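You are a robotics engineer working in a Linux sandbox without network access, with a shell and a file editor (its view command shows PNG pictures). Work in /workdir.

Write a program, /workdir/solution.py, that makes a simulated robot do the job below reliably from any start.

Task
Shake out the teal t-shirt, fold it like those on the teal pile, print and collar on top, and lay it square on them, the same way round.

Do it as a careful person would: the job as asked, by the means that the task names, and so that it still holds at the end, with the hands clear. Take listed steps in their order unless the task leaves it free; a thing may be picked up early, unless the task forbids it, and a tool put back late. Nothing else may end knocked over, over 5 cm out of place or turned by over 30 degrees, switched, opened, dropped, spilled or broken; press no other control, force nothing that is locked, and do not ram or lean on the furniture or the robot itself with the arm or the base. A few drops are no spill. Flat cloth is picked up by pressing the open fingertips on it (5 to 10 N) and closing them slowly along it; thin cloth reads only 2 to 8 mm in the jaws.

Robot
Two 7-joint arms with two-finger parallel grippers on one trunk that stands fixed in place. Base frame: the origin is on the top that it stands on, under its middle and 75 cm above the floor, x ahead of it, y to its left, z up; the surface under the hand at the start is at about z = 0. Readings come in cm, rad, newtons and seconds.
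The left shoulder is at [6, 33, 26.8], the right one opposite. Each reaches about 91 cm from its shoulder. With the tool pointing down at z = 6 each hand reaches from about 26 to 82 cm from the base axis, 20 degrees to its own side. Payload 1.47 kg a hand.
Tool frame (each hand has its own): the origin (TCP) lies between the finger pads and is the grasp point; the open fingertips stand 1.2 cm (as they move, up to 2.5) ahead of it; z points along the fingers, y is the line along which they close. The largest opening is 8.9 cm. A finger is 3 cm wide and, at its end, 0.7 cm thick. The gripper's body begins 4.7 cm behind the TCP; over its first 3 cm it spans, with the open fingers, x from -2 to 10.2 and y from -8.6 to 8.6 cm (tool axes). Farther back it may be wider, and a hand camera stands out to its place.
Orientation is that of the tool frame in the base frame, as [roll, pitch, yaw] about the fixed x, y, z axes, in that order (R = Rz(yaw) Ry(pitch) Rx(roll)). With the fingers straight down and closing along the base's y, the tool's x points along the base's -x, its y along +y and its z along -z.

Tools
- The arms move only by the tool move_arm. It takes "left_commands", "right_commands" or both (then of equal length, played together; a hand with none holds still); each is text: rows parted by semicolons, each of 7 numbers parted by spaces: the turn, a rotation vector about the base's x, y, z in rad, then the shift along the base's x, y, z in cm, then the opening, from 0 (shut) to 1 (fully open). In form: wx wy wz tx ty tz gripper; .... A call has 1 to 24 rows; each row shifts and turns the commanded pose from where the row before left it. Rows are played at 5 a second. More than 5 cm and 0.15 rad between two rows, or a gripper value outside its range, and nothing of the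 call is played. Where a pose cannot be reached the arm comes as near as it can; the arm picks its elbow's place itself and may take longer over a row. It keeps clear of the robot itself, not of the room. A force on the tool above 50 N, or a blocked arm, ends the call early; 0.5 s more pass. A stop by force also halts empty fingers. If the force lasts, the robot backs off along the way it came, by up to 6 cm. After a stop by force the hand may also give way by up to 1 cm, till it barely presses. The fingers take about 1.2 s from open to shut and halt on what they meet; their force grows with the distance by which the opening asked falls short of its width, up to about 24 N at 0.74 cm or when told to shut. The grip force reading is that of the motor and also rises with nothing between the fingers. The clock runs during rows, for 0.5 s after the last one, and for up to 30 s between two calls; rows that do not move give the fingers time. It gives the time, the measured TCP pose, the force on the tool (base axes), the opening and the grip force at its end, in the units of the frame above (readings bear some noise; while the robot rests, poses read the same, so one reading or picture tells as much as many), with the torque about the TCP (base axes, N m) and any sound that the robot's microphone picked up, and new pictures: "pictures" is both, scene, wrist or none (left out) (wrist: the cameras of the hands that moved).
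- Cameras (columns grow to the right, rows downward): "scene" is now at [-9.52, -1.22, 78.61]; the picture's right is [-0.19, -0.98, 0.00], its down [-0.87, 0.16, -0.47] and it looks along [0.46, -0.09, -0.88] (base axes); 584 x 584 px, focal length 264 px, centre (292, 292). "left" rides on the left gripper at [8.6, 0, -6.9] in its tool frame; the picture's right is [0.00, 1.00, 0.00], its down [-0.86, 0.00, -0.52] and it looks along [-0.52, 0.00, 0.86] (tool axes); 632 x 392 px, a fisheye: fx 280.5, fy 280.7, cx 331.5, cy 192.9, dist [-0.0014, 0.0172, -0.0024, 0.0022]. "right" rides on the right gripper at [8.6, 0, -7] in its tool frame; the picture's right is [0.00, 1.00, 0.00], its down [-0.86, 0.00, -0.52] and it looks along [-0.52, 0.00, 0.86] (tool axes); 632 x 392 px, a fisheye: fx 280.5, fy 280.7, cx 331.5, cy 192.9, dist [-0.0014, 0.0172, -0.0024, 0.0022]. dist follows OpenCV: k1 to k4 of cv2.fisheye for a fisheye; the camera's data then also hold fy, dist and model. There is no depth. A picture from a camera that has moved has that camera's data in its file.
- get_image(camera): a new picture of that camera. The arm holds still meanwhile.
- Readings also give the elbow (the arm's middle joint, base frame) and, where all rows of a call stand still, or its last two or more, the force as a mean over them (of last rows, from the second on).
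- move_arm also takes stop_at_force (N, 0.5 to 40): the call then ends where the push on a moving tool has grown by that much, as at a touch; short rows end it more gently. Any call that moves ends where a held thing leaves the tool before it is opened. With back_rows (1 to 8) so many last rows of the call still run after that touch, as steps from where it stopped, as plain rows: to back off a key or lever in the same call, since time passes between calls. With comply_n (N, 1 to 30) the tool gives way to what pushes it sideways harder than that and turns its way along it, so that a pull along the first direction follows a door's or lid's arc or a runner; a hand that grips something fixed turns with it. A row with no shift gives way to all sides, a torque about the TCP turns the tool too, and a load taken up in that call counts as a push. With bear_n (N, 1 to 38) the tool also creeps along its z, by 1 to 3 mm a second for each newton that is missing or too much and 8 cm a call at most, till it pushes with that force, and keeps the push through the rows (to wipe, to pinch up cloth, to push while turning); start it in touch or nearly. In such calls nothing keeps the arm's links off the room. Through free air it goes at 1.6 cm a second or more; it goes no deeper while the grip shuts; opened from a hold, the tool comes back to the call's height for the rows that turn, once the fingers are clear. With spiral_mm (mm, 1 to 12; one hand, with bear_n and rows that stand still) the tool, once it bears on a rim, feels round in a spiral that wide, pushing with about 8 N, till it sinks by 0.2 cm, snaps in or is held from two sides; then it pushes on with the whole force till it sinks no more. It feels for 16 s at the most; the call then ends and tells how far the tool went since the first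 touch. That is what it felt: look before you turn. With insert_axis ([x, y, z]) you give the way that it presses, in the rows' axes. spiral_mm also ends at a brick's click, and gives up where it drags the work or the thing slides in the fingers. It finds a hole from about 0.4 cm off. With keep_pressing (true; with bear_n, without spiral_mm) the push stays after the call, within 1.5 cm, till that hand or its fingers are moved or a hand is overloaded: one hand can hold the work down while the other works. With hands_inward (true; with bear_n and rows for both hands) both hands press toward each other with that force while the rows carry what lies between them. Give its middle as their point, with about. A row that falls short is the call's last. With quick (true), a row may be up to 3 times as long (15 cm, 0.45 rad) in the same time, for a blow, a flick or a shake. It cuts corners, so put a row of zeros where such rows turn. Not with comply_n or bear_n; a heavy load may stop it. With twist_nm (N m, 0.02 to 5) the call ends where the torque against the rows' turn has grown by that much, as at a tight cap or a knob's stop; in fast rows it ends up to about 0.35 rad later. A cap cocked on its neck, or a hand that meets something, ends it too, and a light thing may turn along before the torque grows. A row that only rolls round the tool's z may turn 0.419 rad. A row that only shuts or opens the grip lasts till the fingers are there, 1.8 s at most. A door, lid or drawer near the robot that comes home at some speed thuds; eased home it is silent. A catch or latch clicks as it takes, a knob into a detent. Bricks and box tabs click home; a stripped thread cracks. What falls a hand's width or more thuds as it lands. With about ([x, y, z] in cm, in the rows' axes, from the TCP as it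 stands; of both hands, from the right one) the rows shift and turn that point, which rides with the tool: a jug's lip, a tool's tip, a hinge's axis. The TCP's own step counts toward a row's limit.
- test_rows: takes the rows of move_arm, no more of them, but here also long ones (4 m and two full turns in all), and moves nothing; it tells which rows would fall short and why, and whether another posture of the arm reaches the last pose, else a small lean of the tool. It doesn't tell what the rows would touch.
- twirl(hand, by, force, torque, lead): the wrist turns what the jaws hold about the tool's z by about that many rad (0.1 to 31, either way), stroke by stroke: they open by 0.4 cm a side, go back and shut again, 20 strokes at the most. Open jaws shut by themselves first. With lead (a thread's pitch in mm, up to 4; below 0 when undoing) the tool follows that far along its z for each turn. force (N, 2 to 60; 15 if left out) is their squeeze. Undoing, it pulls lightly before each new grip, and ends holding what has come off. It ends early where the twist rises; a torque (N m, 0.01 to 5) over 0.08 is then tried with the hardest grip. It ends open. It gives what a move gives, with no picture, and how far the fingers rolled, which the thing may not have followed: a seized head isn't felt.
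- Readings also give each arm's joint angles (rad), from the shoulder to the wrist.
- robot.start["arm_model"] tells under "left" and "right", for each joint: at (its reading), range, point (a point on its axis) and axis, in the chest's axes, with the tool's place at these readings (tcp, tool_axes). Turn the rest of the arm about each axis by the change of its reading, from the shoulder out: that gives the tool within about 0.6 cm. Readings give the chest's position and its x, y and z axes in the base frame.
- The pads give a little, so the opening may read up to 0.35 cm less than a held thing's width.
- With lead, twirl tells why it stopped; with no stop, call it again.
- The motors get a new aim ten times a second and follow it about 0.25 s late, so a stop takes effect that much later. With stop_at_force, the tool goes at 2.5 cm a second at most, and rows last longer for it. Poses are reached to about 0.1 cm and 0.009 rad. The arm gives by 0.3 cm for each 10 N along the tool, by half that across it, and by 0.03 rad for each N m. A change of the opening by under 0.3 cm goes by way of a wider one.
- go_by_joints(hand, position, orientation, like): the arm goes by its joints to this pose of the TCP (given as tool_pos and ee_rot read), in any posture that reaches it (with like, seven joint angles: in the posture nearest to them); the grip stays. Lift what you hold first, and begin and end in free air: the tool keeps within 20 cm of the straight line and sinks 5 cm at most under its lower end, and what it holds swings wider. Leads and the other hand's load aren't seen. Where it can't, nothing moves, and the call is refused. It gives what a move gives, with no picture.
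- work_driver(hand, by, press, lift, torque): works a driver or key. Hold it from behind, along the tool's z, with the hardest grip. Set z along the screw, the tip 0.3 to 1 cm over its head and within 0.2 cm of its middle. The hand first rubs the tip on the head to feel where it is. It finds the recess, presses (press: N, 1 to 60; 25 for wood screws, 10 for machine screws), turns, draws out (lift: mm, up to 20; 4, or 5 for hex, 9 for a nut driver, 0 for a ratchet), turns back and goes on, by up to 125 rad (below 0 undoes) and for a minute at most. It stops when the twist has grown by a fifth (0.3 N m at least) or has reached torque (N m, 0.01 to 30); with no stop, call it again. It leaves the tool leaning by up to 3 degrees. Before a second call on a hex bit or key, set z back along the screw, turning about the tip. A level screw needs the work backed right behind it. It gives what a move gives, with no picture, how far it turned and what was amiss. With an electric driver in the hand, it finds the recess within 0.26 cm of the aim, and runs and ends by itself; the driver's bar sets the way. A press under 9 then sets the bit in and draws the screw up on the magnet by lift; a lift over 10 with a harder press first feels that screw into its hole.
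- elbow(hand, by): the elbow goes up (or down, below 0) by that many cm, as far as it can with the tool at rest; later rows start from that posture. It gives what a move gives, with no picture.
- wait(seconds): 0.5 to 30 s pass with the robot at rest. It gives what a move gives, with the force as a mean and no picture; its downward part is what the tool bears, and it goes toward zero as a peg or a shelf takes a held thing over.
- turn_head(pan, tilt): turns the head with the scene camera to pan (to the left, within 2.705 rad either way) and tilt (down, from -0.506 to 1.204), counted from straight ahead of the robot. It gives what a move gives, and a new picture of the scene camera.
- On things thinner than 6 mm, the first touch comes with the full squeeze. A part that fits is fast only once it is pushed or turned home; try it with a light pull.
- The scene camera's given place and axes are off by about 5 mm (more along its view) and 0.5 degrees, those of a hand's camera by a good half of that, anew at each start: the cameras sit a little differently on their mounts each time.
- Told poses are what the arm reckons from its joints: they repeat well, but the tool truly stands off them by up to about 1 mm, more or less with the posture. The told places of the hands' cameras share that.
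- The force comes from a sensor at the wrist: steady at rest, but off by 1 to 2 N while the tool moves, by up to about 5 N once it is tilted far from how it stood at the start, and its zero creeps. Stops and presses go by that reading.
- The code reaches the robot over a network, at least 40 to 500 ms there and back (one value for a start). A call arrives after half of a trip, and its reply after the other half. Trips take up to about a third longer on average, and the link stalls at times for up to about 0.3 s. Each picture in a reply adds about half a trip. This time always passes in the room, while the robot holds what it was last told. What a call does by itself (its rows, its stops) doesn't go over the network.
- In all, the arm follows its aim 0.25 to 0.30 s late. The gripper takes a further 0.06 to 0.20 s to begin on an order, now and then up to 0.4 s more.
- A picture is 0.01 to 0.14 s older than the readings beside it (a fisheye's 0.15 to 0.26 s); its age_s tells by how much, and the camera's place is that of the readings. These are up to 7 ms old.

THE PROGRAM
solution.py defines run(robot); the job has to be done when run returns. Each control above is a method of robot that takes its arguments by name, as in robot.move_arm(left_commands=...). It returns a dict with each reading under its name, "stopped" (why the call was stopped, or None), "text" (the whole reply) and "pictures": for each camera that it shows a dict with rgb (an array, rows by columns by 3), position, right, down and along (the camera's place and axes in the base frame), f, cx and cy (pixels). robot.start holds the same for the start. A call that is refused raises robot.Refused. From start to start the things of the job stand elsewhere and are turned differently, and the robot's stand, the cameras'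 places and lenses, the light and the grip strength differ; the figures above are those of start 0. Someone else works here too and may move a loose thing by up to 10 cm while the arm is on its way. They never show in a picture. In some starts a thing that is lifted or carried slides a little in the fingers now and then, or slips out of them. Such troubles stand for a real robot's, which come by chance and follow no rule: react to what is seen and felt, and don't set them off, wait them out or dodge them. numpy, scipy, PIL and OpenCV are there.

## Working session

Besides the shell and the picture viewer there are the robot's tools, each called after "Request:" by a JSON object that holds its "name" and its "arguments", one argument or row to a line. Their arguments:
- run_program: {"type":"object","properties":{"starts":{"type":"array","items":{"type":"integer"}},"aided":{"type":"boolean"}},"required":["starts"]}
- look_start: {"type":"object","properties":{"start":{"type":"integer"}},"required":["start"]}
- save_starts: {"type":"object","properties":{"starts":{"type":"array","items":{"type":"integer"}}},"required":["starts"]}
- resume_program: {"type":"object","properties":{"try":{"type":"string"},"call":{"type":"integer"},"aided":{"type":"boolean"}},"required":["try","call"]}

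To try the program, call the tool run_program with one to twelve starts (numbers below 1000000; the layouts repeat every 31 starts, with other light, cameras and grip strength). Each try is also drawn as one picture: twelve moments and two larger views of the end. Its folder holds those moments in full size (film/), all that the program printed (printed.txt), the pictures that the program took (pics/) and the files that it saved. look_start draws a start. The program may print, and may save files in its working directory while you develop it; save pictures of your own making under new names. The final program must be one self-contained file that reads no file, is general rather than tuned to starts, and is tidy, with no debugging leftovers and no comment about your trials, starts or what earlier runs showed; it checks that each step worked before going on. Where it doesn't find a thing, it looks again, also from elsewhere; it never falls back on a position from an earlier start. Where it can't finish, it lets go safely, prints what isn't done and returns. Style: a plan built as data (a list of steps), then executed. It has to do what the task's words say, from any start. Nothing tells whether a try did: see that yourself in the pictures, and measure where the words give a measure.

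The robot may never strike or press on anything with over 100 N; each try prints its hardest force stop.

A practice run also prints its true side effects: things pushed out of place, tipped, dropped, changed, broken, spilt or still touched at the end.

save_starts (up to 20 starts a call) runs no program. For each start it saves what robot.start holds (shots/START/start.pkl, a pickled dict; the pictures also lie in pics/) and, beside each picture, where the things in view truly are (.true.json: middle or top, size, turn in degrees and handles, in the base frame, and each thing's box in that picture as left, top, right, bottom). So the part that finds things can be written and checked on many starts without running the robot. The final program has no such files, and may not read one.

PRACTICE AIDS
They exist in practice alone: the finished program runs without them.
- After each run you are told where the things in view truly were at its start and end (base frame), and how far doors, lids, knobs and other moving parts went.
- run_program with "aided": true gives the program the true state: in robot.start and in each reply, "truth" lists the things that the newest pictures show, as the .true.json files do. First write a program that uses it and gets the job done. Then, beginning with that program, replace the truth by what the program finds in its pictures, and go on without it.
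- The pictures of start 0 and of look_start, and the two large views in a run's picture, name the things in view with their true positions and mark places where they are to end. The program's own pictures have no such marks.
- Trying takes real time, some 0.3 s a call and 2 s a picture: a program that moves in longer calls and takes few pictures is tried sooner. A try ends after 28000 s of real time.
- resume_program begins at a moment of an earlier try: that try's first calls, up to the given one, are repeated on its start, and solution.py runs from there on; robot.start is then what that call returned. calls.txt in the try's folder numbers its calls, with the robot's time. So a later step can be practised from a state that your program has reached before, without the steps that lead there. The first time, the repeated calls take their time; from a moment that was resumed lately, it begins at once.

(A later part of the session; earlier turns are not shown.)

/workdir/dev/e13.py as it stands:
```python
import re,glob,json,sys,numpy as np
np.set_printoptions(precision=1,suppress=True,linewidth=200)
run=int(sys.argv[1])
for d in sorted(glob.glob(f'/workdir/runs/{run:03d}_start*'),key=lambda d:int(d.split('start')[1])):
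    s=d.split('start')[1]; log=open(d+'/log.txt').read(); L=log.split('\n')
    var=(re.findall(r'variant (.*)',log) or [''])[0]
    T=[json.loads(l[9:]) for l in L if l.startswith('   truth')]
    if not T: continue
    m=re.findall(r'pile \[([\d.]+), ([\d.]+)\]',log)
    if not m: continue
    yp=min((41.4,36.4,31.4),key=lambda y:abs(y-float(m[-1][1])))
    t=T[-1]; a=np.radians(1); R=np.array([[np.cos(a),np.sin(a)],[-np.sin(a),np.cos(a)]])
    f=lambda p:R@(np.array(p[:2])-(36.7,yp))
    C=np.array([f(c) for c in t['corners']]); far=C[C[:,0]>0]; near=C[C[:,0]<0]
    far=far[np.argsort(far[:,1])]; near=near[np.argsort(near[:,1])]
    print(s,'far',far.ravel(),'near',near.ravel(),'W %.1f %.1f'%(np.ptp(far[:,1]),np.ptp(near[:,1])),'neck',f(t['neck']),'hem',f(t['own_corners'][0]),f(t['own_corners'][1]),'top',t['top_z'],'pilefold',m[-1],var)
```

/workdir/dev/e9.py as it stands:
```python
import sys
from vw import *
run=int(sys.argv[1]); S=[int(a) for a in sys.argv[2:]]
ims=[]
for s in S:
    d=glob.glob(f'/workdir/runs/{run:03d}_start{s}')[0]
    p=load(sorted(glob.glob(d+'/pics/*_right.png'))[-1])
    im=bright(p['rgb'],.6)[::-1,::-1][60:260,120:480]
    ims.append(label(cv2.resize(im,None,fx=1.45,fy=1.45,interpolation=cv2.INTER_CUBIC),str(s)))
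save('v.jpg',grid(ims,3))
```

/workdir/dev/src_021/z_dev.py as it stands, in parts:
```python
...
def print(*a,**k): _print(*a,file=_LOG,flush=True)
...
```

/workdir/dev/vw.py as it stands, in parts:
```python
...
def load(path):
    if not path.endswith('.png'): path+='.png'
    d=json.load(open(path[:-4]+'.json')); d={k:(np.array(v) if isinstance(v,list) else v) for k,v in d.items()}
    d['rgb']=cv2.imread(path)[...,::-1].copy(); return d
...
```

View /workdir/view/v.jpg

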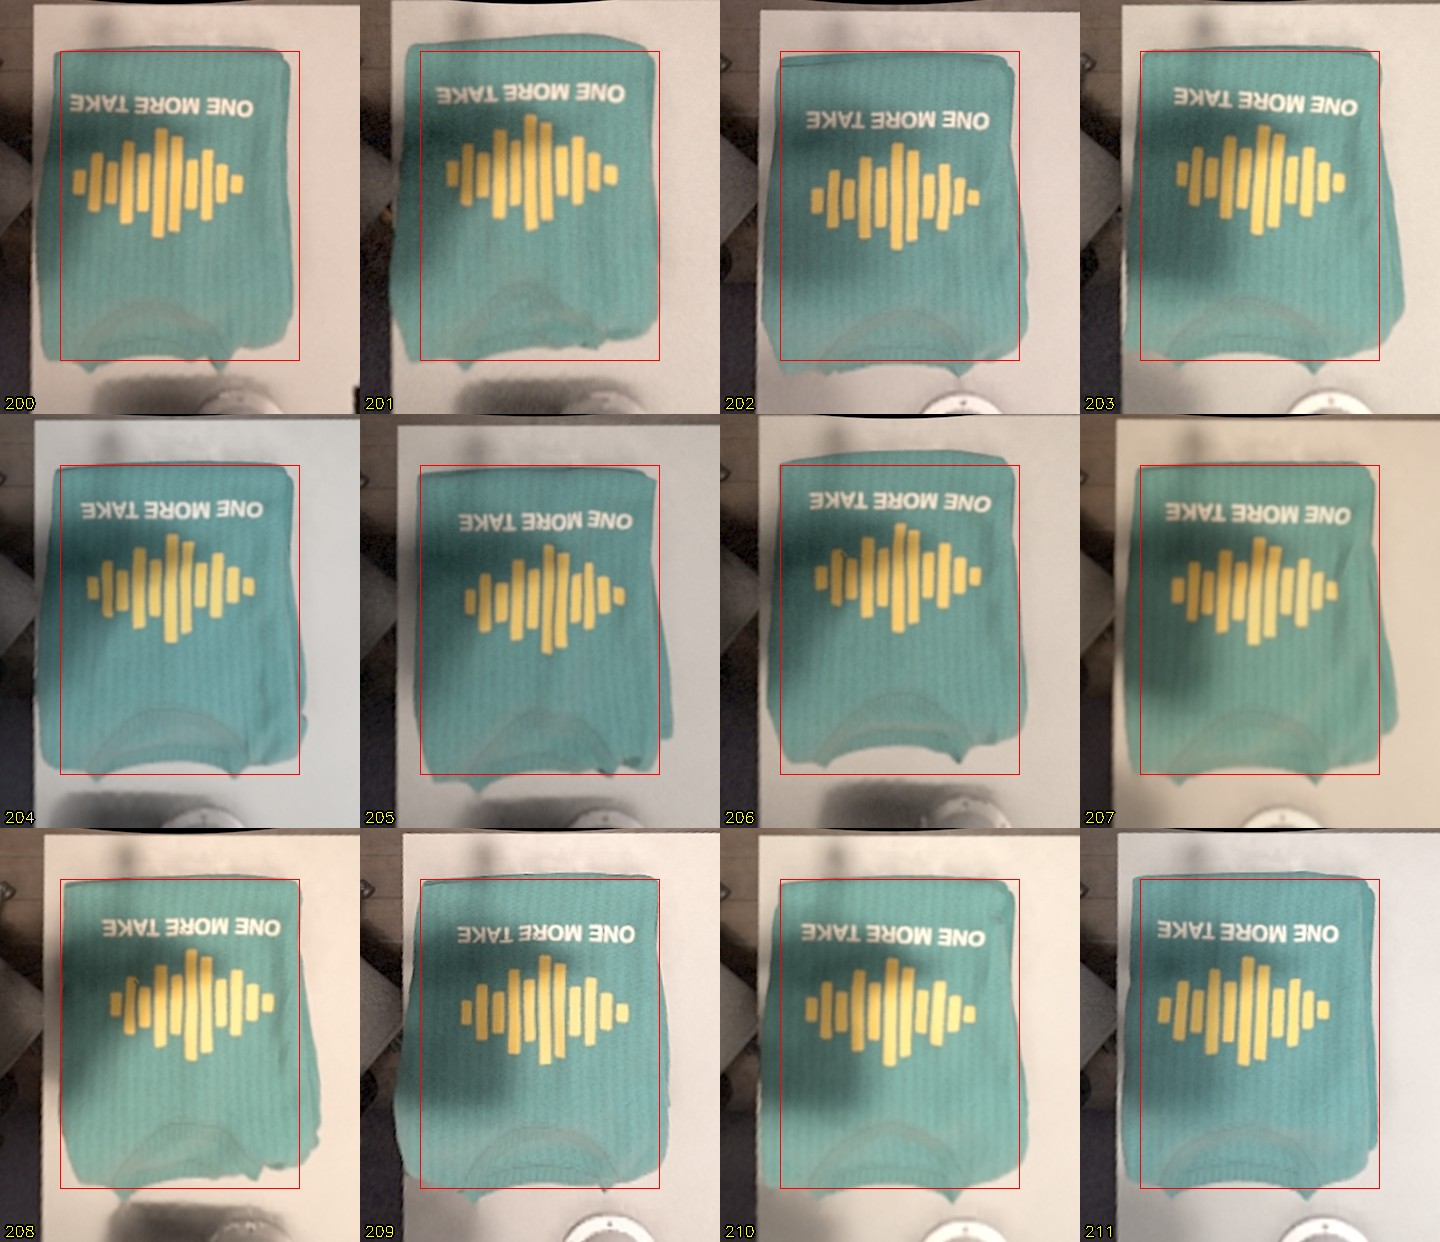

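```bash
cd /workdir/dev; python3 e13.py 21; python3 e15.py 21 | cut -c1-200; grep '   truth' ../runs/021_start110/log.txt | tail -1; python3 - <<'P'
import json,glob
for f in glob.glob('/workdir/shots/110/pics/*scene*.true.json'):
    for t in json.load(open(f)): print(t)
P
```

```text
113 far [ 16.7 -11.7  16.8  12.2] near [-16.  -10.6 -14.6  16. ] W 23.9 26.6 neck [-15.6  -0. ] hem [-12.8  -6.6] [-13.3   5.5] top 8.2 pilefold ('54.43', '42.01') F=6.0 N=4.9 T=2.0 D=2.5 S=0.5
114 far [ 17.3 -12.6  16.9  12.2] near [-14.4 -15.2 -16.5  11.1] W 24.8 26.2 neck [-16.5  -1.3] hem [-14.5 -11. ] [-11.3   4.7] top 7.7 pilefold ('54.56', '36.57') F=4.8 N=4.9 T=2.0 D=4.5 S=0.5
115 far [ 16.4 -12.6  17.5  12.4] near [-17.  -10.9 -15.4  15.8] W 25.0 26.7 neck [-16.8   1.2] hem [-13.1  -5.6] [-12.2   4.8] top 7.9 pilefold ('54.63', '41.5') F=6.0 N=3.8 T=2.0 D=4.5 S=3
116 far [ 16.1 -13.5  16.4  12.6] near [-15.  -14.4 -17.2  10.8] W 26.1 25.2 neck [-16.9  -0.9] hem [-11.2  -5.9] [-13.5   6.7] top 7.7 pilefold ('54.49', '41.43') F=4.8 N=3.8 T=0 D=2.5 S=0.5
117 far [ 15.9 -12.5  16.5  12.1] near [-16.3  -9.7 -16.6  14.1] W 24.6 23.8 neck [-17.3   2. ] hem [-12.3  -5. ] [-13.   5.] top 8.2 pilefold ('54.47', '42.06') F=6.0 N=4.9 T=0 D=4.5 S=3
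118 far [ 17.  -11.9  16.6  12.5] near [-15.3 -12.6 -16.1  11.8] W 24.4 24.4 neck [-15.8  -0.3] hem [-12.1  -7.2] [-13.6   4.1] top 7.6 pilefold ('54.56', '42.1') F=4.8 N=4.9 T=2.0 D=2.5 S=3
119 far [ 16.1 -12.3  16.7  12.6] near [-16.1 -11.6 -14.8  14. ] W 24.9 25.6 neck [-15.9  -0.7] hem [-12.8  -6.3] [-11.7   7.3] top 8.3 pilefold ('54.38', '41.69') F=6.0 N=3.8 T=2.0 D=4.5 S=0.5
120 far [ 17.  -12.5  17.6  12.3] near [-12.5 -15.9 -16.1  12. ] W 24.8 27.9 neck [-15.9   0.9] hem [-12.8  -8.1] [-13.3   2.9] top 8.0 pilefold ('54.48', '41.47') F=4.8 N=4.9 T=0 D=4.5 S=3
121 far [ 17.1 -12.5  17.4  11.9] near [-15.9 -12.4 -15.1  14. ] W 24.4 26.4 neck [-16.2  -0.5] hem [-12.5  -6.2] [-13.9   3.7] top 7.4 pilefold ('54.56', '41.56') F=4.8 N=3.8 T=2.0 D=2.5 S=3
122 far [ 16.3 -11.8  16.9  11.8] near [-15.7 -12.9 -17.2  12.3] W 23.6 25.2 neck [-16.8  -0.8] hem [-11.9  -7.9] [-12.8   5.9] top 8.0 pilefold ('54.64', '42.01') F=4.8 N=3.8 T=0 D=4.5 S=0.5
123 far [ 15.7 -12.5  17.5  12.6] near [-16.1  -9.8 -16.1  14.7] W 25.1 24.5 neck [-17.1   2.6] hem [-13.2  -4.7] [-13.4   6.8] top 8.3 pilefold ('54.39', '42.04') F=6.0 N=3.8 T=0 D=2.5 S=3
124 far [ 16.1 -12.5  17.2  11. ] near [-15.7 -12.2 -16.2  12.9] W 23.5 25.1 neck [-16.9  -0.1] hem [-13.1  -2.7] [-12.2  11.1] top 8.2 pilefold ('54.38', '41.24') F=6.0 N=4.9 T=0 D=2.5 S=0.5
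113 F=6.0 N=4.9 T=2.0 D=2.5 S=0.5 | L [13.9 14.1 14.9 15.6 16.3 15.9] R [14.1 14.  13.8 13.8 13.7 13.5] max 16.3 14.1 W 30.4 (pile 14.1 13.5) s -17.6 17.7 (-16.8 17.9) neck -0.0 strip [24.3 25.7 26.2]
114 F=4.8 N=4.9 T=2.0 D=4.5 S=0.5 | L [13.6 13.5 13.7 13.7 13.9 13.7] R [14.7 14.7 15.1 15.9 17.  15.8] max 13.9 17.0 W 30.8 (pile 13.9 14.1) s -19.5 17.9 (-17.0 18.1) neck -1.3 strip [23.8 25.8 26.1]
115 F=6.0 N=3.8 T=2.0 D=4.5 S=3 | L [13.5 13.4 14.2 15.1 15.4 15.3] R [14.6 14.5 14.2 14.1 14.  13.9] max 15.4 14.6 W 30.0 (pile 13.6 14.1) s -18.1 18.1 (-16.5 18.1) neck 1.2 strip [23.5 24.6 25.6] [-
116 F=4.8 N=3.8 T=0 D=2.5 S=0.5 | L [13.6 13.5 13.4 13.9 14.1 13.8] R [14.6 14.5 14.3 14.6 15.  14.8] max 14.1 15.0 W 29.1 (pile 13.9 14.1) s -19.8 17.8 (-17.0 18.0) neck -0.9 strip [25.1 26.2 26.8] [
117 F=6.0 N=4.9 T=0 D=4.5 S=3 | L [13.9 13.7 14.3 14.8 15.  14.9] R [14.2 14.2 13.9 13.8 13.7 13.5] max 15.0 14.2 W 29.3 (pile 14.2 13.4) s -17.4 17.9 (-16.8 18.0) neck 2.0 strip [24.5 25.2 26.3] [-11
118 F=4.8 N=4.9 T=2.0 D=2.5 S=3 | L [14.1 13.7 13.8 14.1 14.  13.6] R [14.1 14.  14.3 14.7 13.7 13.1] max 14.1 14.7 W 28.8 (pile 13.9 13.6) s -17.1 18.4 (-16.6 18.1) neck -0.3 strip [23.4 25.  26.5] [
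119 F=6.0 N=3.8 T=2.0 D=4.5 S=0.5 | L [13.7 13.9 14.8 15.8 15.9 15.5] R [14.4 14.3 14.1 14.  13.8 13.6] max 16.0 14.4 W 30.4 (pile 14.1 13.7) s -18.6 17.9 (-17.0 17.9) neck -0.7 strip [24.5 25.8 25.2]
120 F=4.8 N=4.9 T=0 D=4.5 S=3 | L [13.4 13.3 13.3 13.6 13.5 13.3] R [14.7 14.7 14.9 15.7 16.  15.8] max 13.6 16.0 W 29.6 (pile 13.6 14.2) s -17.8 17.9 (-17.0 17.9) neck 0.9 strip [23.9 25.8 26. ] [-12
121 F=4.8 N=3.8 T=2.0 D=2.5 S=3 | L [13.6 13.5 13.5 13.6 13.9 13.7] R [14.6 14.5 14.5 15.3 14.4 13.8] max 13.9 15.3 W 29.1 (pile 13.7 14.1) s -18.0 18.1 (-16.8 18.1) neck -0.5 strip [23.9 25.  26.5] [
122 F=4.8 N=3.8 T=0 D=4.5 S=0.5 | L [14.1 14.  14.  14.3 14.2 13.9] R [13.9 13.8 13.7 13.6 13.5 13.2] max 14.3 13.9 W 28.2 (pile 14.2 13.5) s -18.3 18.0 (-16.5 18.1) neck -0.8 strip [22.9 24.1 26.1] [
123 F=6.0 N=3.8 T=0 D=2.5 S=3 | L [13.9 14.  14.5 15.3 15.7 15.5] R [14.2 14.  13.9 13.8 13.7 13.4] max 15.7 14.2 W 29.9 (pile 14.1 13.6) s -17.7 17.9 (-17.0 17.9) neck 2.6 strip [24.  24.8 26. ] [-11
124 F=6.0 N=4.9 T=0 D=2.5 S=0.5 | L [13.4 13.2 14.  14.7 14.8 14.2] R [14.7 14.7 14.5 14.5 14.4 14.1] max 14.8 14.7 W 29.6 (pile 13.5 14.5) s -18.5 17.8 (-17.2 17.9) neck -0.1 strip [24.  24.8 25.2] [
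mean  left right W flare Wfold neck [14.8 14.8 29.6  5.  28.1  0.2] sd [0.9 0.8 0.7 0.8 0.1 1.2]
F [ 1.6 -0.9  0.6  0.8 -0.1  1.3]
N [-0.3  0.6  0.3  0.2  0.   0. ]
T [ 0.3  0.3  0.7  0.8  0.  -0.9]
D [-0.1  0.3  0.2  0.5  0.   0.1]
S [-0.3 -0.  -0.3 -0.   0.   1.6]
time_s
thingsgrep: ../runs/021_start110/log.txt: No such file or directory
```

View /workdir/runs/022_start200/film.png

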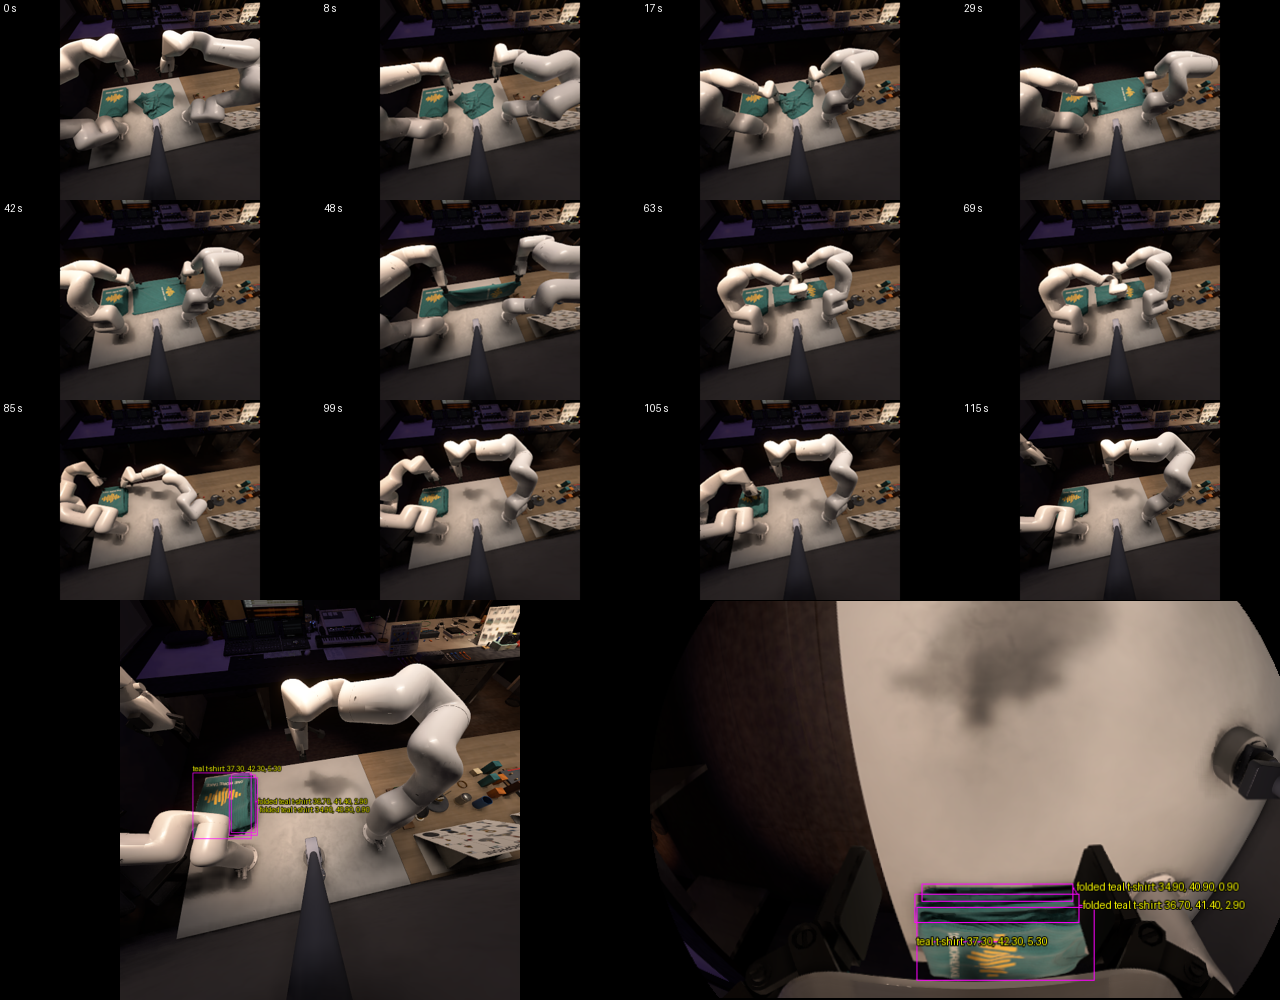

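```bash
cd /workdir/dev; grep '   truth' ../runs/021_start116/log.txt | tail -1; python3 - <<'P'
import json,glob
for f in glob.glob('/workdir/shots/110/pics/*scene*.true.json'):
    for t in json.load(open(f))['things']: print(t)
P
ls /workdir/runs/022_start200 /workdir/runs/022_start200/pics; ls cloth; cat /workdir/runs/022_start200/printed.txt
```

```text
   truth {"centre": [37.2, 41.4, 5.3], "corners": [[53.0, 28.2, 5.0], [52.9, 54.3, 5.5], [19.3, 51.9, 6.6], [22.0, 26.7, 4.5]], "top_z": 7.7, "own_corners": [[25.6, 35.3, 5.1], [23.1, 47.9, 4.4], [27.6, 40.0, 4.6], [29.2, 45.7, 5.9]], "lies_open": 0.28, "neck": [19.8, 40.2, 4.1]}
{'name': 'teal t-shirt', 'centre': [29.7, -3.2, 2.1], 'corners': [[54.2, -21.8, 0.5], [33.0, 20.1, 0.2], [9.9, 0.8, 0.2], [33.9, -29.1, 0.2]], 'top_z': 11.7, 'own_corners': [[22.0, -0.2, 0.2], [33.0, 20.1, 0.2], [51.0, -14.9, 1.8], [13.3, 4.7, 0.3]], 'lies_open': 0.4, 'neck': [27.4, -24.7, 0.2], 'box': [224, 244, 347, 353]}
{'name': 'folded teal t-shirt', 'centre': [36.6, 41.4, 2.9], 'size': [28.6, 37.2, 2.0], 'yaw': 91.0, 'tilt': 0, 'foot_top_z': [2.0, 3.9], 'box': [117, 254, 202, 340]}
{'name': 'folded teal t-shirt', 'centre': [34.9, 40.9, 0.9], 'size': [28.6, 37.2, 2.0], 'yaw': 89.0, 'tilt': 0, 'foot_top_z': [-0.4, 2.2], 'box': [148, 258, 207, 343]}
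/workdir/runs/022_start200:
calls.txt
film
film.png
log.txt
pics
printed.txt
solution.py

/workdir/runs/022_start200/pics:
000_left.json
000_left.png
000_right.json
000_right.png
000_scene.json
000_scene.png
001_scene.json
001_scene.png
005_right.json
005_right.png
006_left.json
006_left.png
008_left.json
008_left.png
009_right.json
009_right.png
020_right.json
020_right.png
021_left.json
021_left.png
024_left.json
024_left.png
025_right.json
025_right.png
036_left.json
036_left.png
037_right.json
037_right.png
040_left.json
040_left.png
041_right.json
041_right.png
062_right.json
062_right.png
065_left.json
065_left.png
068_left.json
068_left.png
070_left.json
070_left.png
m.py
```

```bash
cd /workdir/dev; cat vw.py; python3 e9.py 22 200 201 202 203 204 205 206 207 208 209 210 211
```

```text
import sys,json,glob,os
sys.path.insert(0,'/workdir/dev')
from lib import *
def load(path):
    if not path.endswith('.png'): path+='.png'
    d=json.load(open(path[:-4]+'.json')); d={k:(np.array(v) if isinstance(v,list) else v) for k,v in d.items()}
    d['rgb']=cv2.imread(path)[...,::-1].copy(); return d
def bright(im,g=.7): return (255*(im/255.)**g).astype(np.uint8)
def save(name,im): cv2.imwrite('/workdir/view/'+name,np.ascontiguousarray(im[...,::-1]),[1,90] if name.endswith('jpg') else [])
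def grid(ims,cols):
    h=max(i.shape[0] for i in ims); w=max(i.shape[1] for i in ims)
    ims=[np.pad(i,((0,h-i.shape[0]),(0,w-i.shape[1]),(0,0))) for i in ims]
    while len(ims)%cols: ims.append(np.zeros_like(ims[0]))
    return np.vstack([np.hstack(ims[i:i+cols]) for i in range(0,len(ims),cols)])
def label(im,t):
    im=np.ascontiguousarray(im); cv2.putText(im,t,(4,im.shape[0]-6),0,.5,(0,0,0),3); cv2.putText(im,t,(4,im.shape[0]-6),0,.5,(255,255,0),1); return im
def rundir(n):
    return sorted(glob.glob(f'/workdir/runs/{int(n):03d}_*'))[0]
def nth(run,s,cam,k):
    return load(sorted(glob.glob(f'/workdir/runs/{run:03d}_start{s}*/pics/*_{cam}.png'))[k])
if __name__=='__main__':
    # vw.py RUN cols scale pattern...
    d=rundir(sys.argv[1]); cols=int(sys.argv[2]); sc=float(sys.argv[3]); ims=[]
    for pat in sys.argv[4:]:
        top=pat.startswith('T'); pat=pat.lstrip('T')
        for f in sorted(glob.glob(f'{d}/pics/{pat}*.png') if not pat.startswith('F') else glob.glob(f'{d}/film/{pat[1:]}*')):
            if pat.startswith('F'): im=cv2.imread(f)[...,::-1]
            else:
                p=load(f); im=topview(p,0.5,grid=True) if top else p['rgb']
            ims.append(label(cv2.resize(bright(im),None,fx=sc,fy=sc,interpolation=cv2.INTER_AREA if sc<1 else cv2.INTER_CUBIC),os.path.basename(f)[:-4]))
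    save('v.jpg',grid(ims,cols))
```

View /workdir/view/v.jpg

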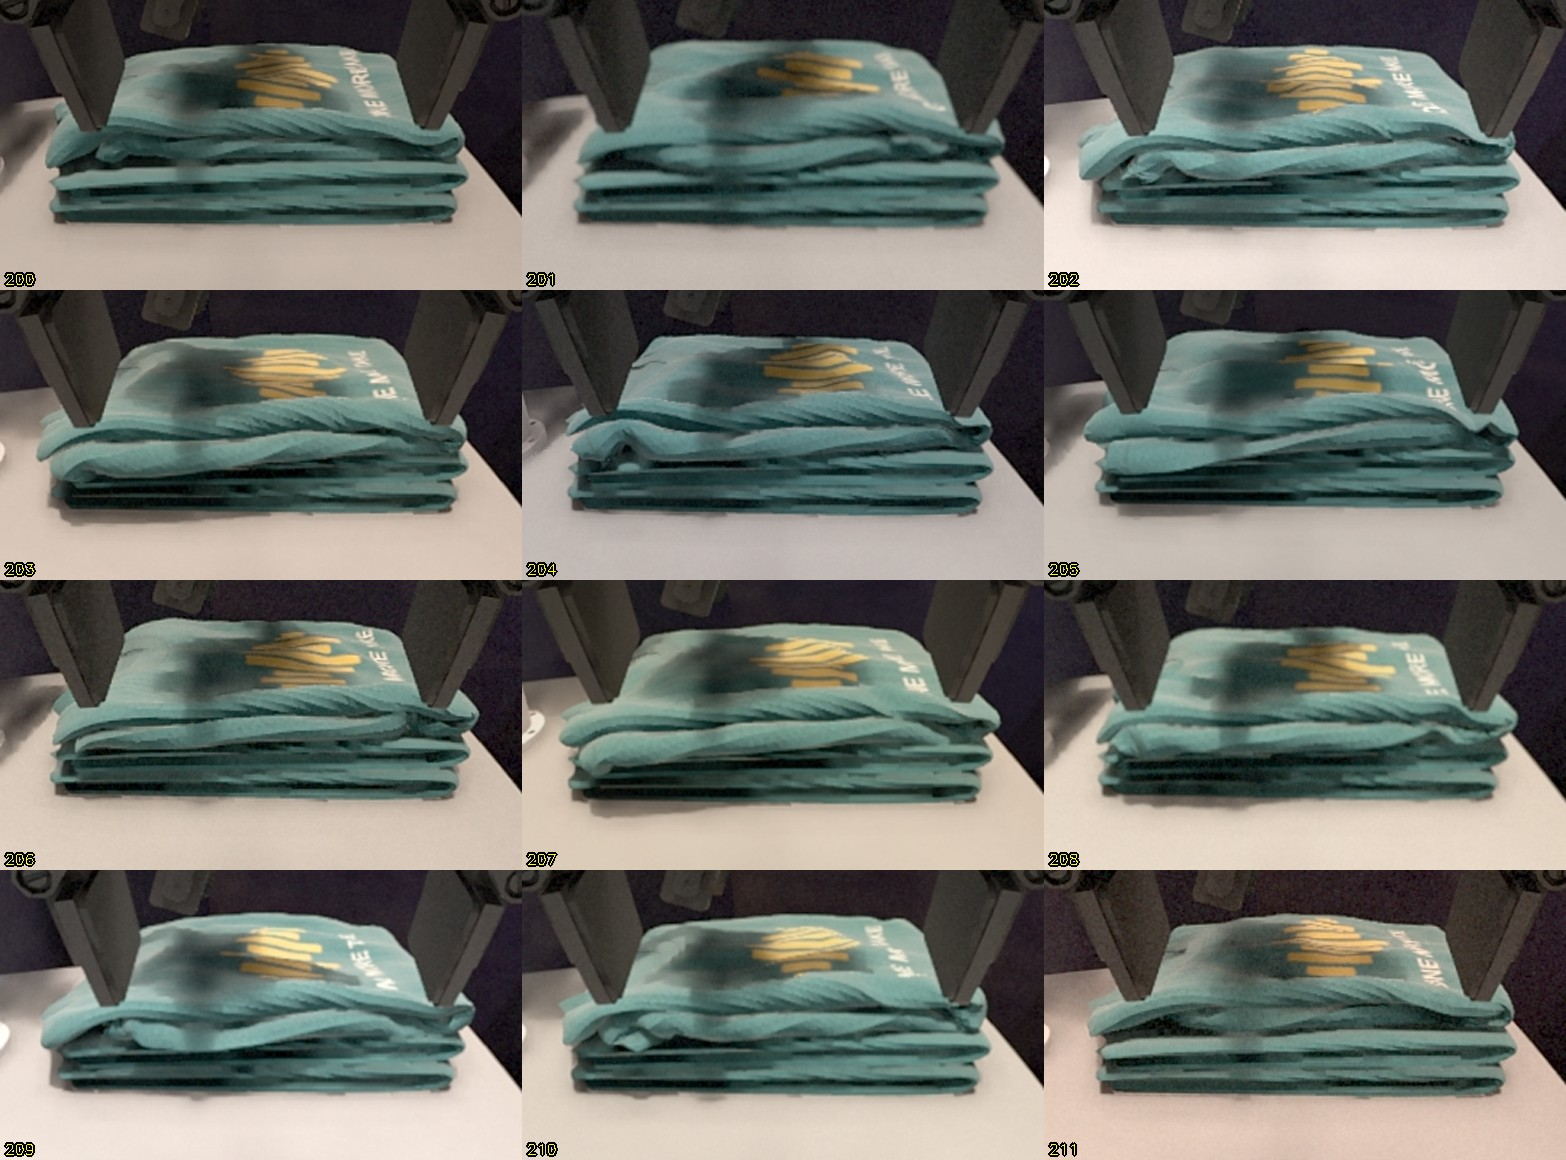

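```bash
cd /workdir/dev; for r in 19 20 21; do python3 e12.py $r | cut -c1-220; done
```

```text
105  | 48/40 28/36 | 40/36 36/36 | 80/76 76/76
    collar [ 40.9 -46.3] dir 89.2 L 67.9 8:-12.9/13.2 20:-12.5/13.8 35:-13.0/14.0 50:-13.0/14.2 63:-13.1/13.7 | hemx 45.3 36.9 neck 40.6 top 7.7
106 INSET=5.5 | 36/43 32/40 | 40/36 36/36 | 85/92 76/76
    collar [ 40.7 -45.4] dir 89.4 L 68.2 8:-12.9/13.2 20:-12.9/13.5 35:-13.2/13.5 50:-13.2/13.5 63:-13.2/13.6 | hemx 46.2 36.2 neck 40.9 top 8.5
107 FLAP=11.0 _SEAM=7.3 | 40/45 32/45 | 40/35 35/35 | 99/80 91/72
    collar [ 41.5 -45.8] dir 89.6 L 68.0 8:-12.8/13.2 20:-12.4/13.9 35:-12.7/14.0 50:-12.9/13.8 63:-12.7/13.9 | hemx 44.9 35.6 neck 41.2 top 7.7
108  | 37/37 31/31 | 37/37 | 75/68 71/65
    collar [ 41.2 -45.1] dir 89.7 L 66.9 8:-12.8/13.0 20:-12.3/13.4 35:-12.9/13.6 50:-12.6/13.2 63:-12.6/13.6 | hemx 46.3 36.8 neck 40.7 top 8.0
109 INSET=5.5 | 41/41 32/36 | 41/41 41/36 36/36 | 76/80 71/71
    collar [ 40.4 -45.4] dir 89.0 L 67.9 8:-13.3/13.1 20:-13.2/13.8 35:-13.5/14.2 50:-13.7/13.9 63:-14.2/14.3 | hemx 46.6 35.4 neck 40.5 top 8.1
110 FLAP=11.0 _SEAM=7.3 | 39/39 31/35 | 47/35 43/35 | 82/82 74/70
    collar [ 41.5 -46.8] dir 89.6 L 69.2 8:-12.8/13.5 20:-12.4/13.9 35:-12.5/14.2 50:-12.7/13.8 63:-12.8/13.5 | hemx 45.6 37.0 neck 40.8 top 7.9
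111  | 44/48 40/44 | 44/36 40/36 36/36 | 80/80 72/76
    collar [ 41.1 -51.4] dir 89.9 L 68.0 8:-12.8/12.7 20:-12.6/13.2 35:-12.8/13.3 50:-12.7/13.5 63:-13.3/13.2 | hemx 46.1 37.1 neck 40.6 top 7.3
112 INSET=5.5 | 36/53 32/48 | 36/36 | 77/65 68/65
    collar [ 40.9 -45.6] dir 89.7 L 67.4 8:-12.8/11.9 20:-12.9/12.8 35:-13.5/13.0 50:-13.7/12.8 63:-13.6/14.0 | hemx 47.0 34.9 neck 40.5 top 7.8
113 FLAP=11.0 _SEAM=7.3 | 37/41 33/37 | 37/44 | 81/70 70/67
    collar [ 41.2 -44.9] dir 89.5 L 68.5 8:-12.7/13.7 20:-12.3/14.1 35:-12.4/14.1 50:-12.7/13.8 63:-12.5/14.5 | hemx 45.5 35.7 neck 40.8 top 8.4
114  | 35/40 28/33 | 40/35 | 68/72 65/72
    collar [ 40.5 -51.2] dir 89.0 L 68.5 8:-13.1/13.0 20:-12.7/13.8 35:-13.1/13.9 50:-13.1/13.6 63:-13.0/13.5 | hemx 45.9 33.9 neck 40.5 top 8.2
115 INSET=5.5 | 36/53 33/26 | 49/43 43/43 43/40 | 73/73 63/73
    collar [ 41.  -45.9] dir 89.5 L 67.8 8:-13.5/12.2 20:-13.2/13.4 35:-13.4/13.7 50:-13.5/13.5 63:-13.2/12.8 | hemx 47.1 37.5 neck 40.4 top 7.8
116 FLAP=11.0 _SEAM=7.3 | 48/39 28/37 | 44/37 39/37 | 71/76 69/71
    collar [ 39.9 -47.1] dir 89.1 L 70.1 8:-13.4/12.9 20:-13.0/13.7 35:-13.3/14.0 50:-13.2/13.8 63:-13.3/13.4 | hemx 46.4 36.5 neck 40.4 top 7.8
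113 SKEW=0 _SEAM=6.9 WIDTH=24.6 WIDTH=25.6 FLAP=11.5 | 48/41 44/33 | 41/37 37/37 | 70/81 67/78
    collar [ 41.4 -45.1] dir 89.8 L 68.2 8:-12.2/13.5 20:-11.8/13.9 35:-11.9/14.1 50:-11.9/13.6 63:-12.3/14.2 | hemx 44.1 37.4 neck 41.1 top 8.3
114  | 45/40 35/35 | 35/47 35/45 | 85/80 75/75
    collar [ 40.9 -51.3] dir 89.8 L 69.0 8:-13.0/13.3 20:-12.6/13.8 35:-13.1/14.1 50:-13.0/13.9 63:-12.8/13.5 | hemx 45.0 36.8 neck 40.5 top 7.4
115 _SEAM=6.6 WIDTH=24.6 | 36/36 33/33 | 36/40 36/36 33/36 | 76/79 76/73
    collar [ 42.3 -45.5] dir 89.6 L 67.2 8:-11.6/13.3 20:-11.3/14.2 35:-11.4/14.4 50:-11.6/14.3 63:-12.0/14.2 | hemx 45.4 37.1 neck 41.3 top 7.9
116 SKEW=0 _SEAM=6.9 WIDTH=24.6 WIDTH=25.6 FLAP=11.5 | 37/39 28/32 | 37/64 37/37 37/32 | 87/64 71/60
    collar [ 40.4 -46.6] dir 89.3 L 69.1 8:-13.3/13.0 20:-13.1/13.5 35:-13.2/13.4 50:-13.4/13.6 63:-13.4/13.8 | hemx 44.7 34.7 neck 40.6 top 8.1
117  | 36/56 26/33 | 43/53 40/49 | 73/76 69/69
    collar [ 40.4 -45.7] dir 89.8 L 67.3 8:-13.2/11.9 20:-13.0/12.7 35:-12.9/12.8 50:-13.2/12.6 63:-13.3/13.3 | hemx 45.8 33.9 neck 40.4 top 8.1
118 _SEAM=6.6 WIDTH=24.6 | 44/40 40/36 | 40/47 36/44 | 84/80 80/76
    collar [ 41.6 -46.1] dir 89.2 L 68.3 8:-11.7/14.0 20:-11.3/14.7 35:-11.6/14.9 50:-11.8/14.9 63:-12.1/14.6 | hemx 46.8 36.3 neck 41.8 top 7.7
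119 SKEW=0 _SEAM=6.9 WIDTH=24.6 WIDTH=25.6 FLAP=11.5 | 35/40 32/35 | 45/35 40/35 | 83/72 77/67
    collar [ 41.1 -48.3] dir 89.6 L 68.5 8:-12.1/13.3 20:-11.7/13.7 35:-11.7/14.0 50:-11.9/13.9 63:-12.5/14.0 | hemx 44.4 35.9 neck 41.6 top 7.4
120  | 29/47 23/44 | 47/36 44/36 39/36 | 68/73 65/68
    collar [ 40.8 -46.5] dir 89.1 L 68.4 8:-13.0/12.9 20:-12.1/13.6 35:-12.2/13.9 50:-12.3/13.3 63:-12.3/13.0 | hemx 46.8 34.9 neck 40.6 top 7.7
121 _SEAM=6.6 WIDTH=24.6 | 35/47 31/39 | 51/39 47/35 43/35 | 74/62 66/62
    collar [ 42.6 -46.1] dir 90.0 L 67.9 8:-11.3/14.2 20:-10.7/14.7 35:-10.8/14.9 50:-11.0/14.8 63:-11.5/14.9 | hemx 44.8 36.1 neck 42.1 top 7.7
122 SKEW=0 _SEAM=6.9 WIDTH=24.6 WIDTH=25.6 FLAP=11.5 | 40/35 33/33 | 40/35 35/35 | 68/73
    collar [ 41.7 -46.5] dir 89.2 L 69.4 8:-12.3/13.7 20:-12.0/14.5 35:-12.4/14.7 50:-12.4/14.7 63:-12.4/14.1 | hemx 46.0 36.5 neck 41.3 top 7.8
123  | 36/40 33/36 | 40/40 40/36 | 76/63 69/63
    collar [ 41.7 -45.7] dir 89.8 L 67.6 8:-12.5/13.5 20:-11.8/14.0 35:-12.1/14.3 50:-12.4/14.0 63:-12.4/14.5 | hemx 45.5 35.4 neck 41.2 top 7.4
124 _SEAM=6.6 WIDTH=24.6 | 41/43 24/41 | 41/35 35/35 | 68/76 65/73
    collar [ 41.3 -46.7] dir 88.5 L 68.2 8:-11.9/14.2 20:-11.4/14.4 35:-11.7/14.8 50:-11.7/14.7 63:-11.3/13.8 | hemx 45.9 35.0 neck 41.4 top 8.1
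113 F=6.0 N=4.9 T=2.0 D=2.5 S=0.5 | 44/41 41/37 | 41/41 37/37 | 85/81 70/78
    collar [ 41.5 -45. ] dir 89.5 L 68.5 8:-11.2/13.1 20:-11.0/14.0 35:-11.5/14.2 50:-11.6/14.6 63:-12.0/14.2 | hemx 46.2 36.6 neck 41.2 top 8.2
114 F=4.8 N=4.9 T=2.0 D=4.5 S=0.5 | 55/45 28/40 | 40/40 35/35 | 80/72 75/72
    collar [ 41.4 -51.7] dir 89.3 L 69.5 8:-11.1/12.7 20:-10.8/14.2 35:-11.3/14.5 50:-11.3/14.8 63:-12.1/14.0 | hemx 45.6 36.2 neck 41.1 top 7.7
115 F=6.0 N=3.8 T=2.0 D=4.5 S=3 | 36/43 33/36 | 40/36 36/33 | 79/63 76/63
    collar [ 42.3 -45.2] dir 89.3 L 67.4 8:-10.7/12.8 20:-10.3/13.7 35:-10.6/14.0 50:-11.0/14.2 63:-11.6/14.0 | hemx 45.4 37.5 neck 41.5 top 7.9
116 F=4.8 N=3.8 T=0 D=2.5 S=0.5 | 44/39 28/37 | 48/44 48/39 44/39 | 71/76 69/69
    collar [ 39.8 -46.7] dir 88.6 L 69.5 8:-12.3/12.8 20:-12.3/13.9 35:-12.6/13.6 50:-12.9/14.0 63:-12.9/13.9 | hemx 45.0 37.1 neck 40.4 top 7.7
117 F=6.0 N=4.9 T=0 D=4.5 S=3 | 33/40 23/33 | 36/36 | 69/69 63/63
    collar [ 41.  -45.5] dir 89.2 L 67.0 8:-11.3/13.2 20:-11.0/13.9 35:-11.3/13.9 50:-11.4/14.4 63:-12.0/14.3 | hemx 45.0 36.9 neck 40.8 top 8.2
118 F=4.8 N=4.9 T=2.0 D=2.5 S=3 | 47/40 40/40 | 40/40 36/36 | 80/72 76/68
    collar [ 41.3 -46.4] dir 89.0 L 68.8 8:-10.8/12.6 20:-10.3/13.8 35:-10.8/14.2 50:-11.0/14.3 63:-12.0/14.5 | hemx 45.2 36.2 neck 41.5 top 7.6
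119 F=6.0 N=3.8 T=2.0 D=4.5 S=0.5 | 35/40 29/32 | 45/35 40/35 | 67/80 67/77
    collar [ 40.4 -47.3] dir 88.3 L 68.1 8:-11.3/13.2 20:-10.8/13.9 35:-11.2/14.6 50:-11.5/14.2 63:-11.3/13.9 | hemx 46.8 34.7 neck 41.2 top 8.3
120 F=4.8 N=4.9 T=0 D=4.5 S=3 | 36/44 31/39 | 47/36 44/36 | 81/81 75/75
    collar [ 40.9 -46.7] dir 90.0 L 68.6 8:-12.2/11.7 20:-11.8/13.0 35:-12.3/13.5 50:-12.6/13.0 63:-12.8/13.2 | hemx 45.1 37.0 neck 40.5 top 8.0
121 F=4.8 N=3.8 T=2.0 D=2.5 S=3 | 35/51 31/47 | 47/35 43/35 | 82/82 70/82
    collar [ 42.1 -46. ] dir 89.3 L 67.7 8:-10.3/13.6 20:-10.3/14.2 35:-10.6/14.4 50:-10.7/14.6 63:-11.4/15.1 | hemx 44.7 36.7 neck 41.6 top 7.4
122 F=4.8 N=3.8 T=0 D=4.5 S=0.5 | 40/35 35/33 | 40/35 35/35 | 68/64 59/64
    collar [ 41.5 -46.5] dir 89.9 L 69.0 8:-11.1/11.8 20:-10.2/13.3 35:-9.9/14.2 50:-11.2/14.1 63:-12.4/13.7 | hemx 46.1 36.2 neck 40.8 top 8.0
123 F=6.0 N=3.8 T=0 D=2.5 S=3 | 43/40 40/36 | 36/43 36/40 | 73/69 73/63
    collar [ 41.4 -45.2] dir 89.3 L 67.4 8:-11.1/12.9 20:-10.8/13.7 35:-10.9/13.9 50:-11.6/14.2 63:-11.8/14.2 | hemx 45.5 35.9 neck 41.0 top 8.3
124 F=6.0 N=4.9 T=0 D=2.5 S=0.5 | 43/43 27/35 | 43/35 41/35 | 81/73 76/68
    collar [ 41.9 -46.7] dir 89.1 L 68.4 8:-10.4/13.6 20:-10.1/14.1 35:-10.4/14.4 50:-10.7/14.6 63:-10.9/14.3 | hemx 45.2 37.2 neck 41.6 top 8.2
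```

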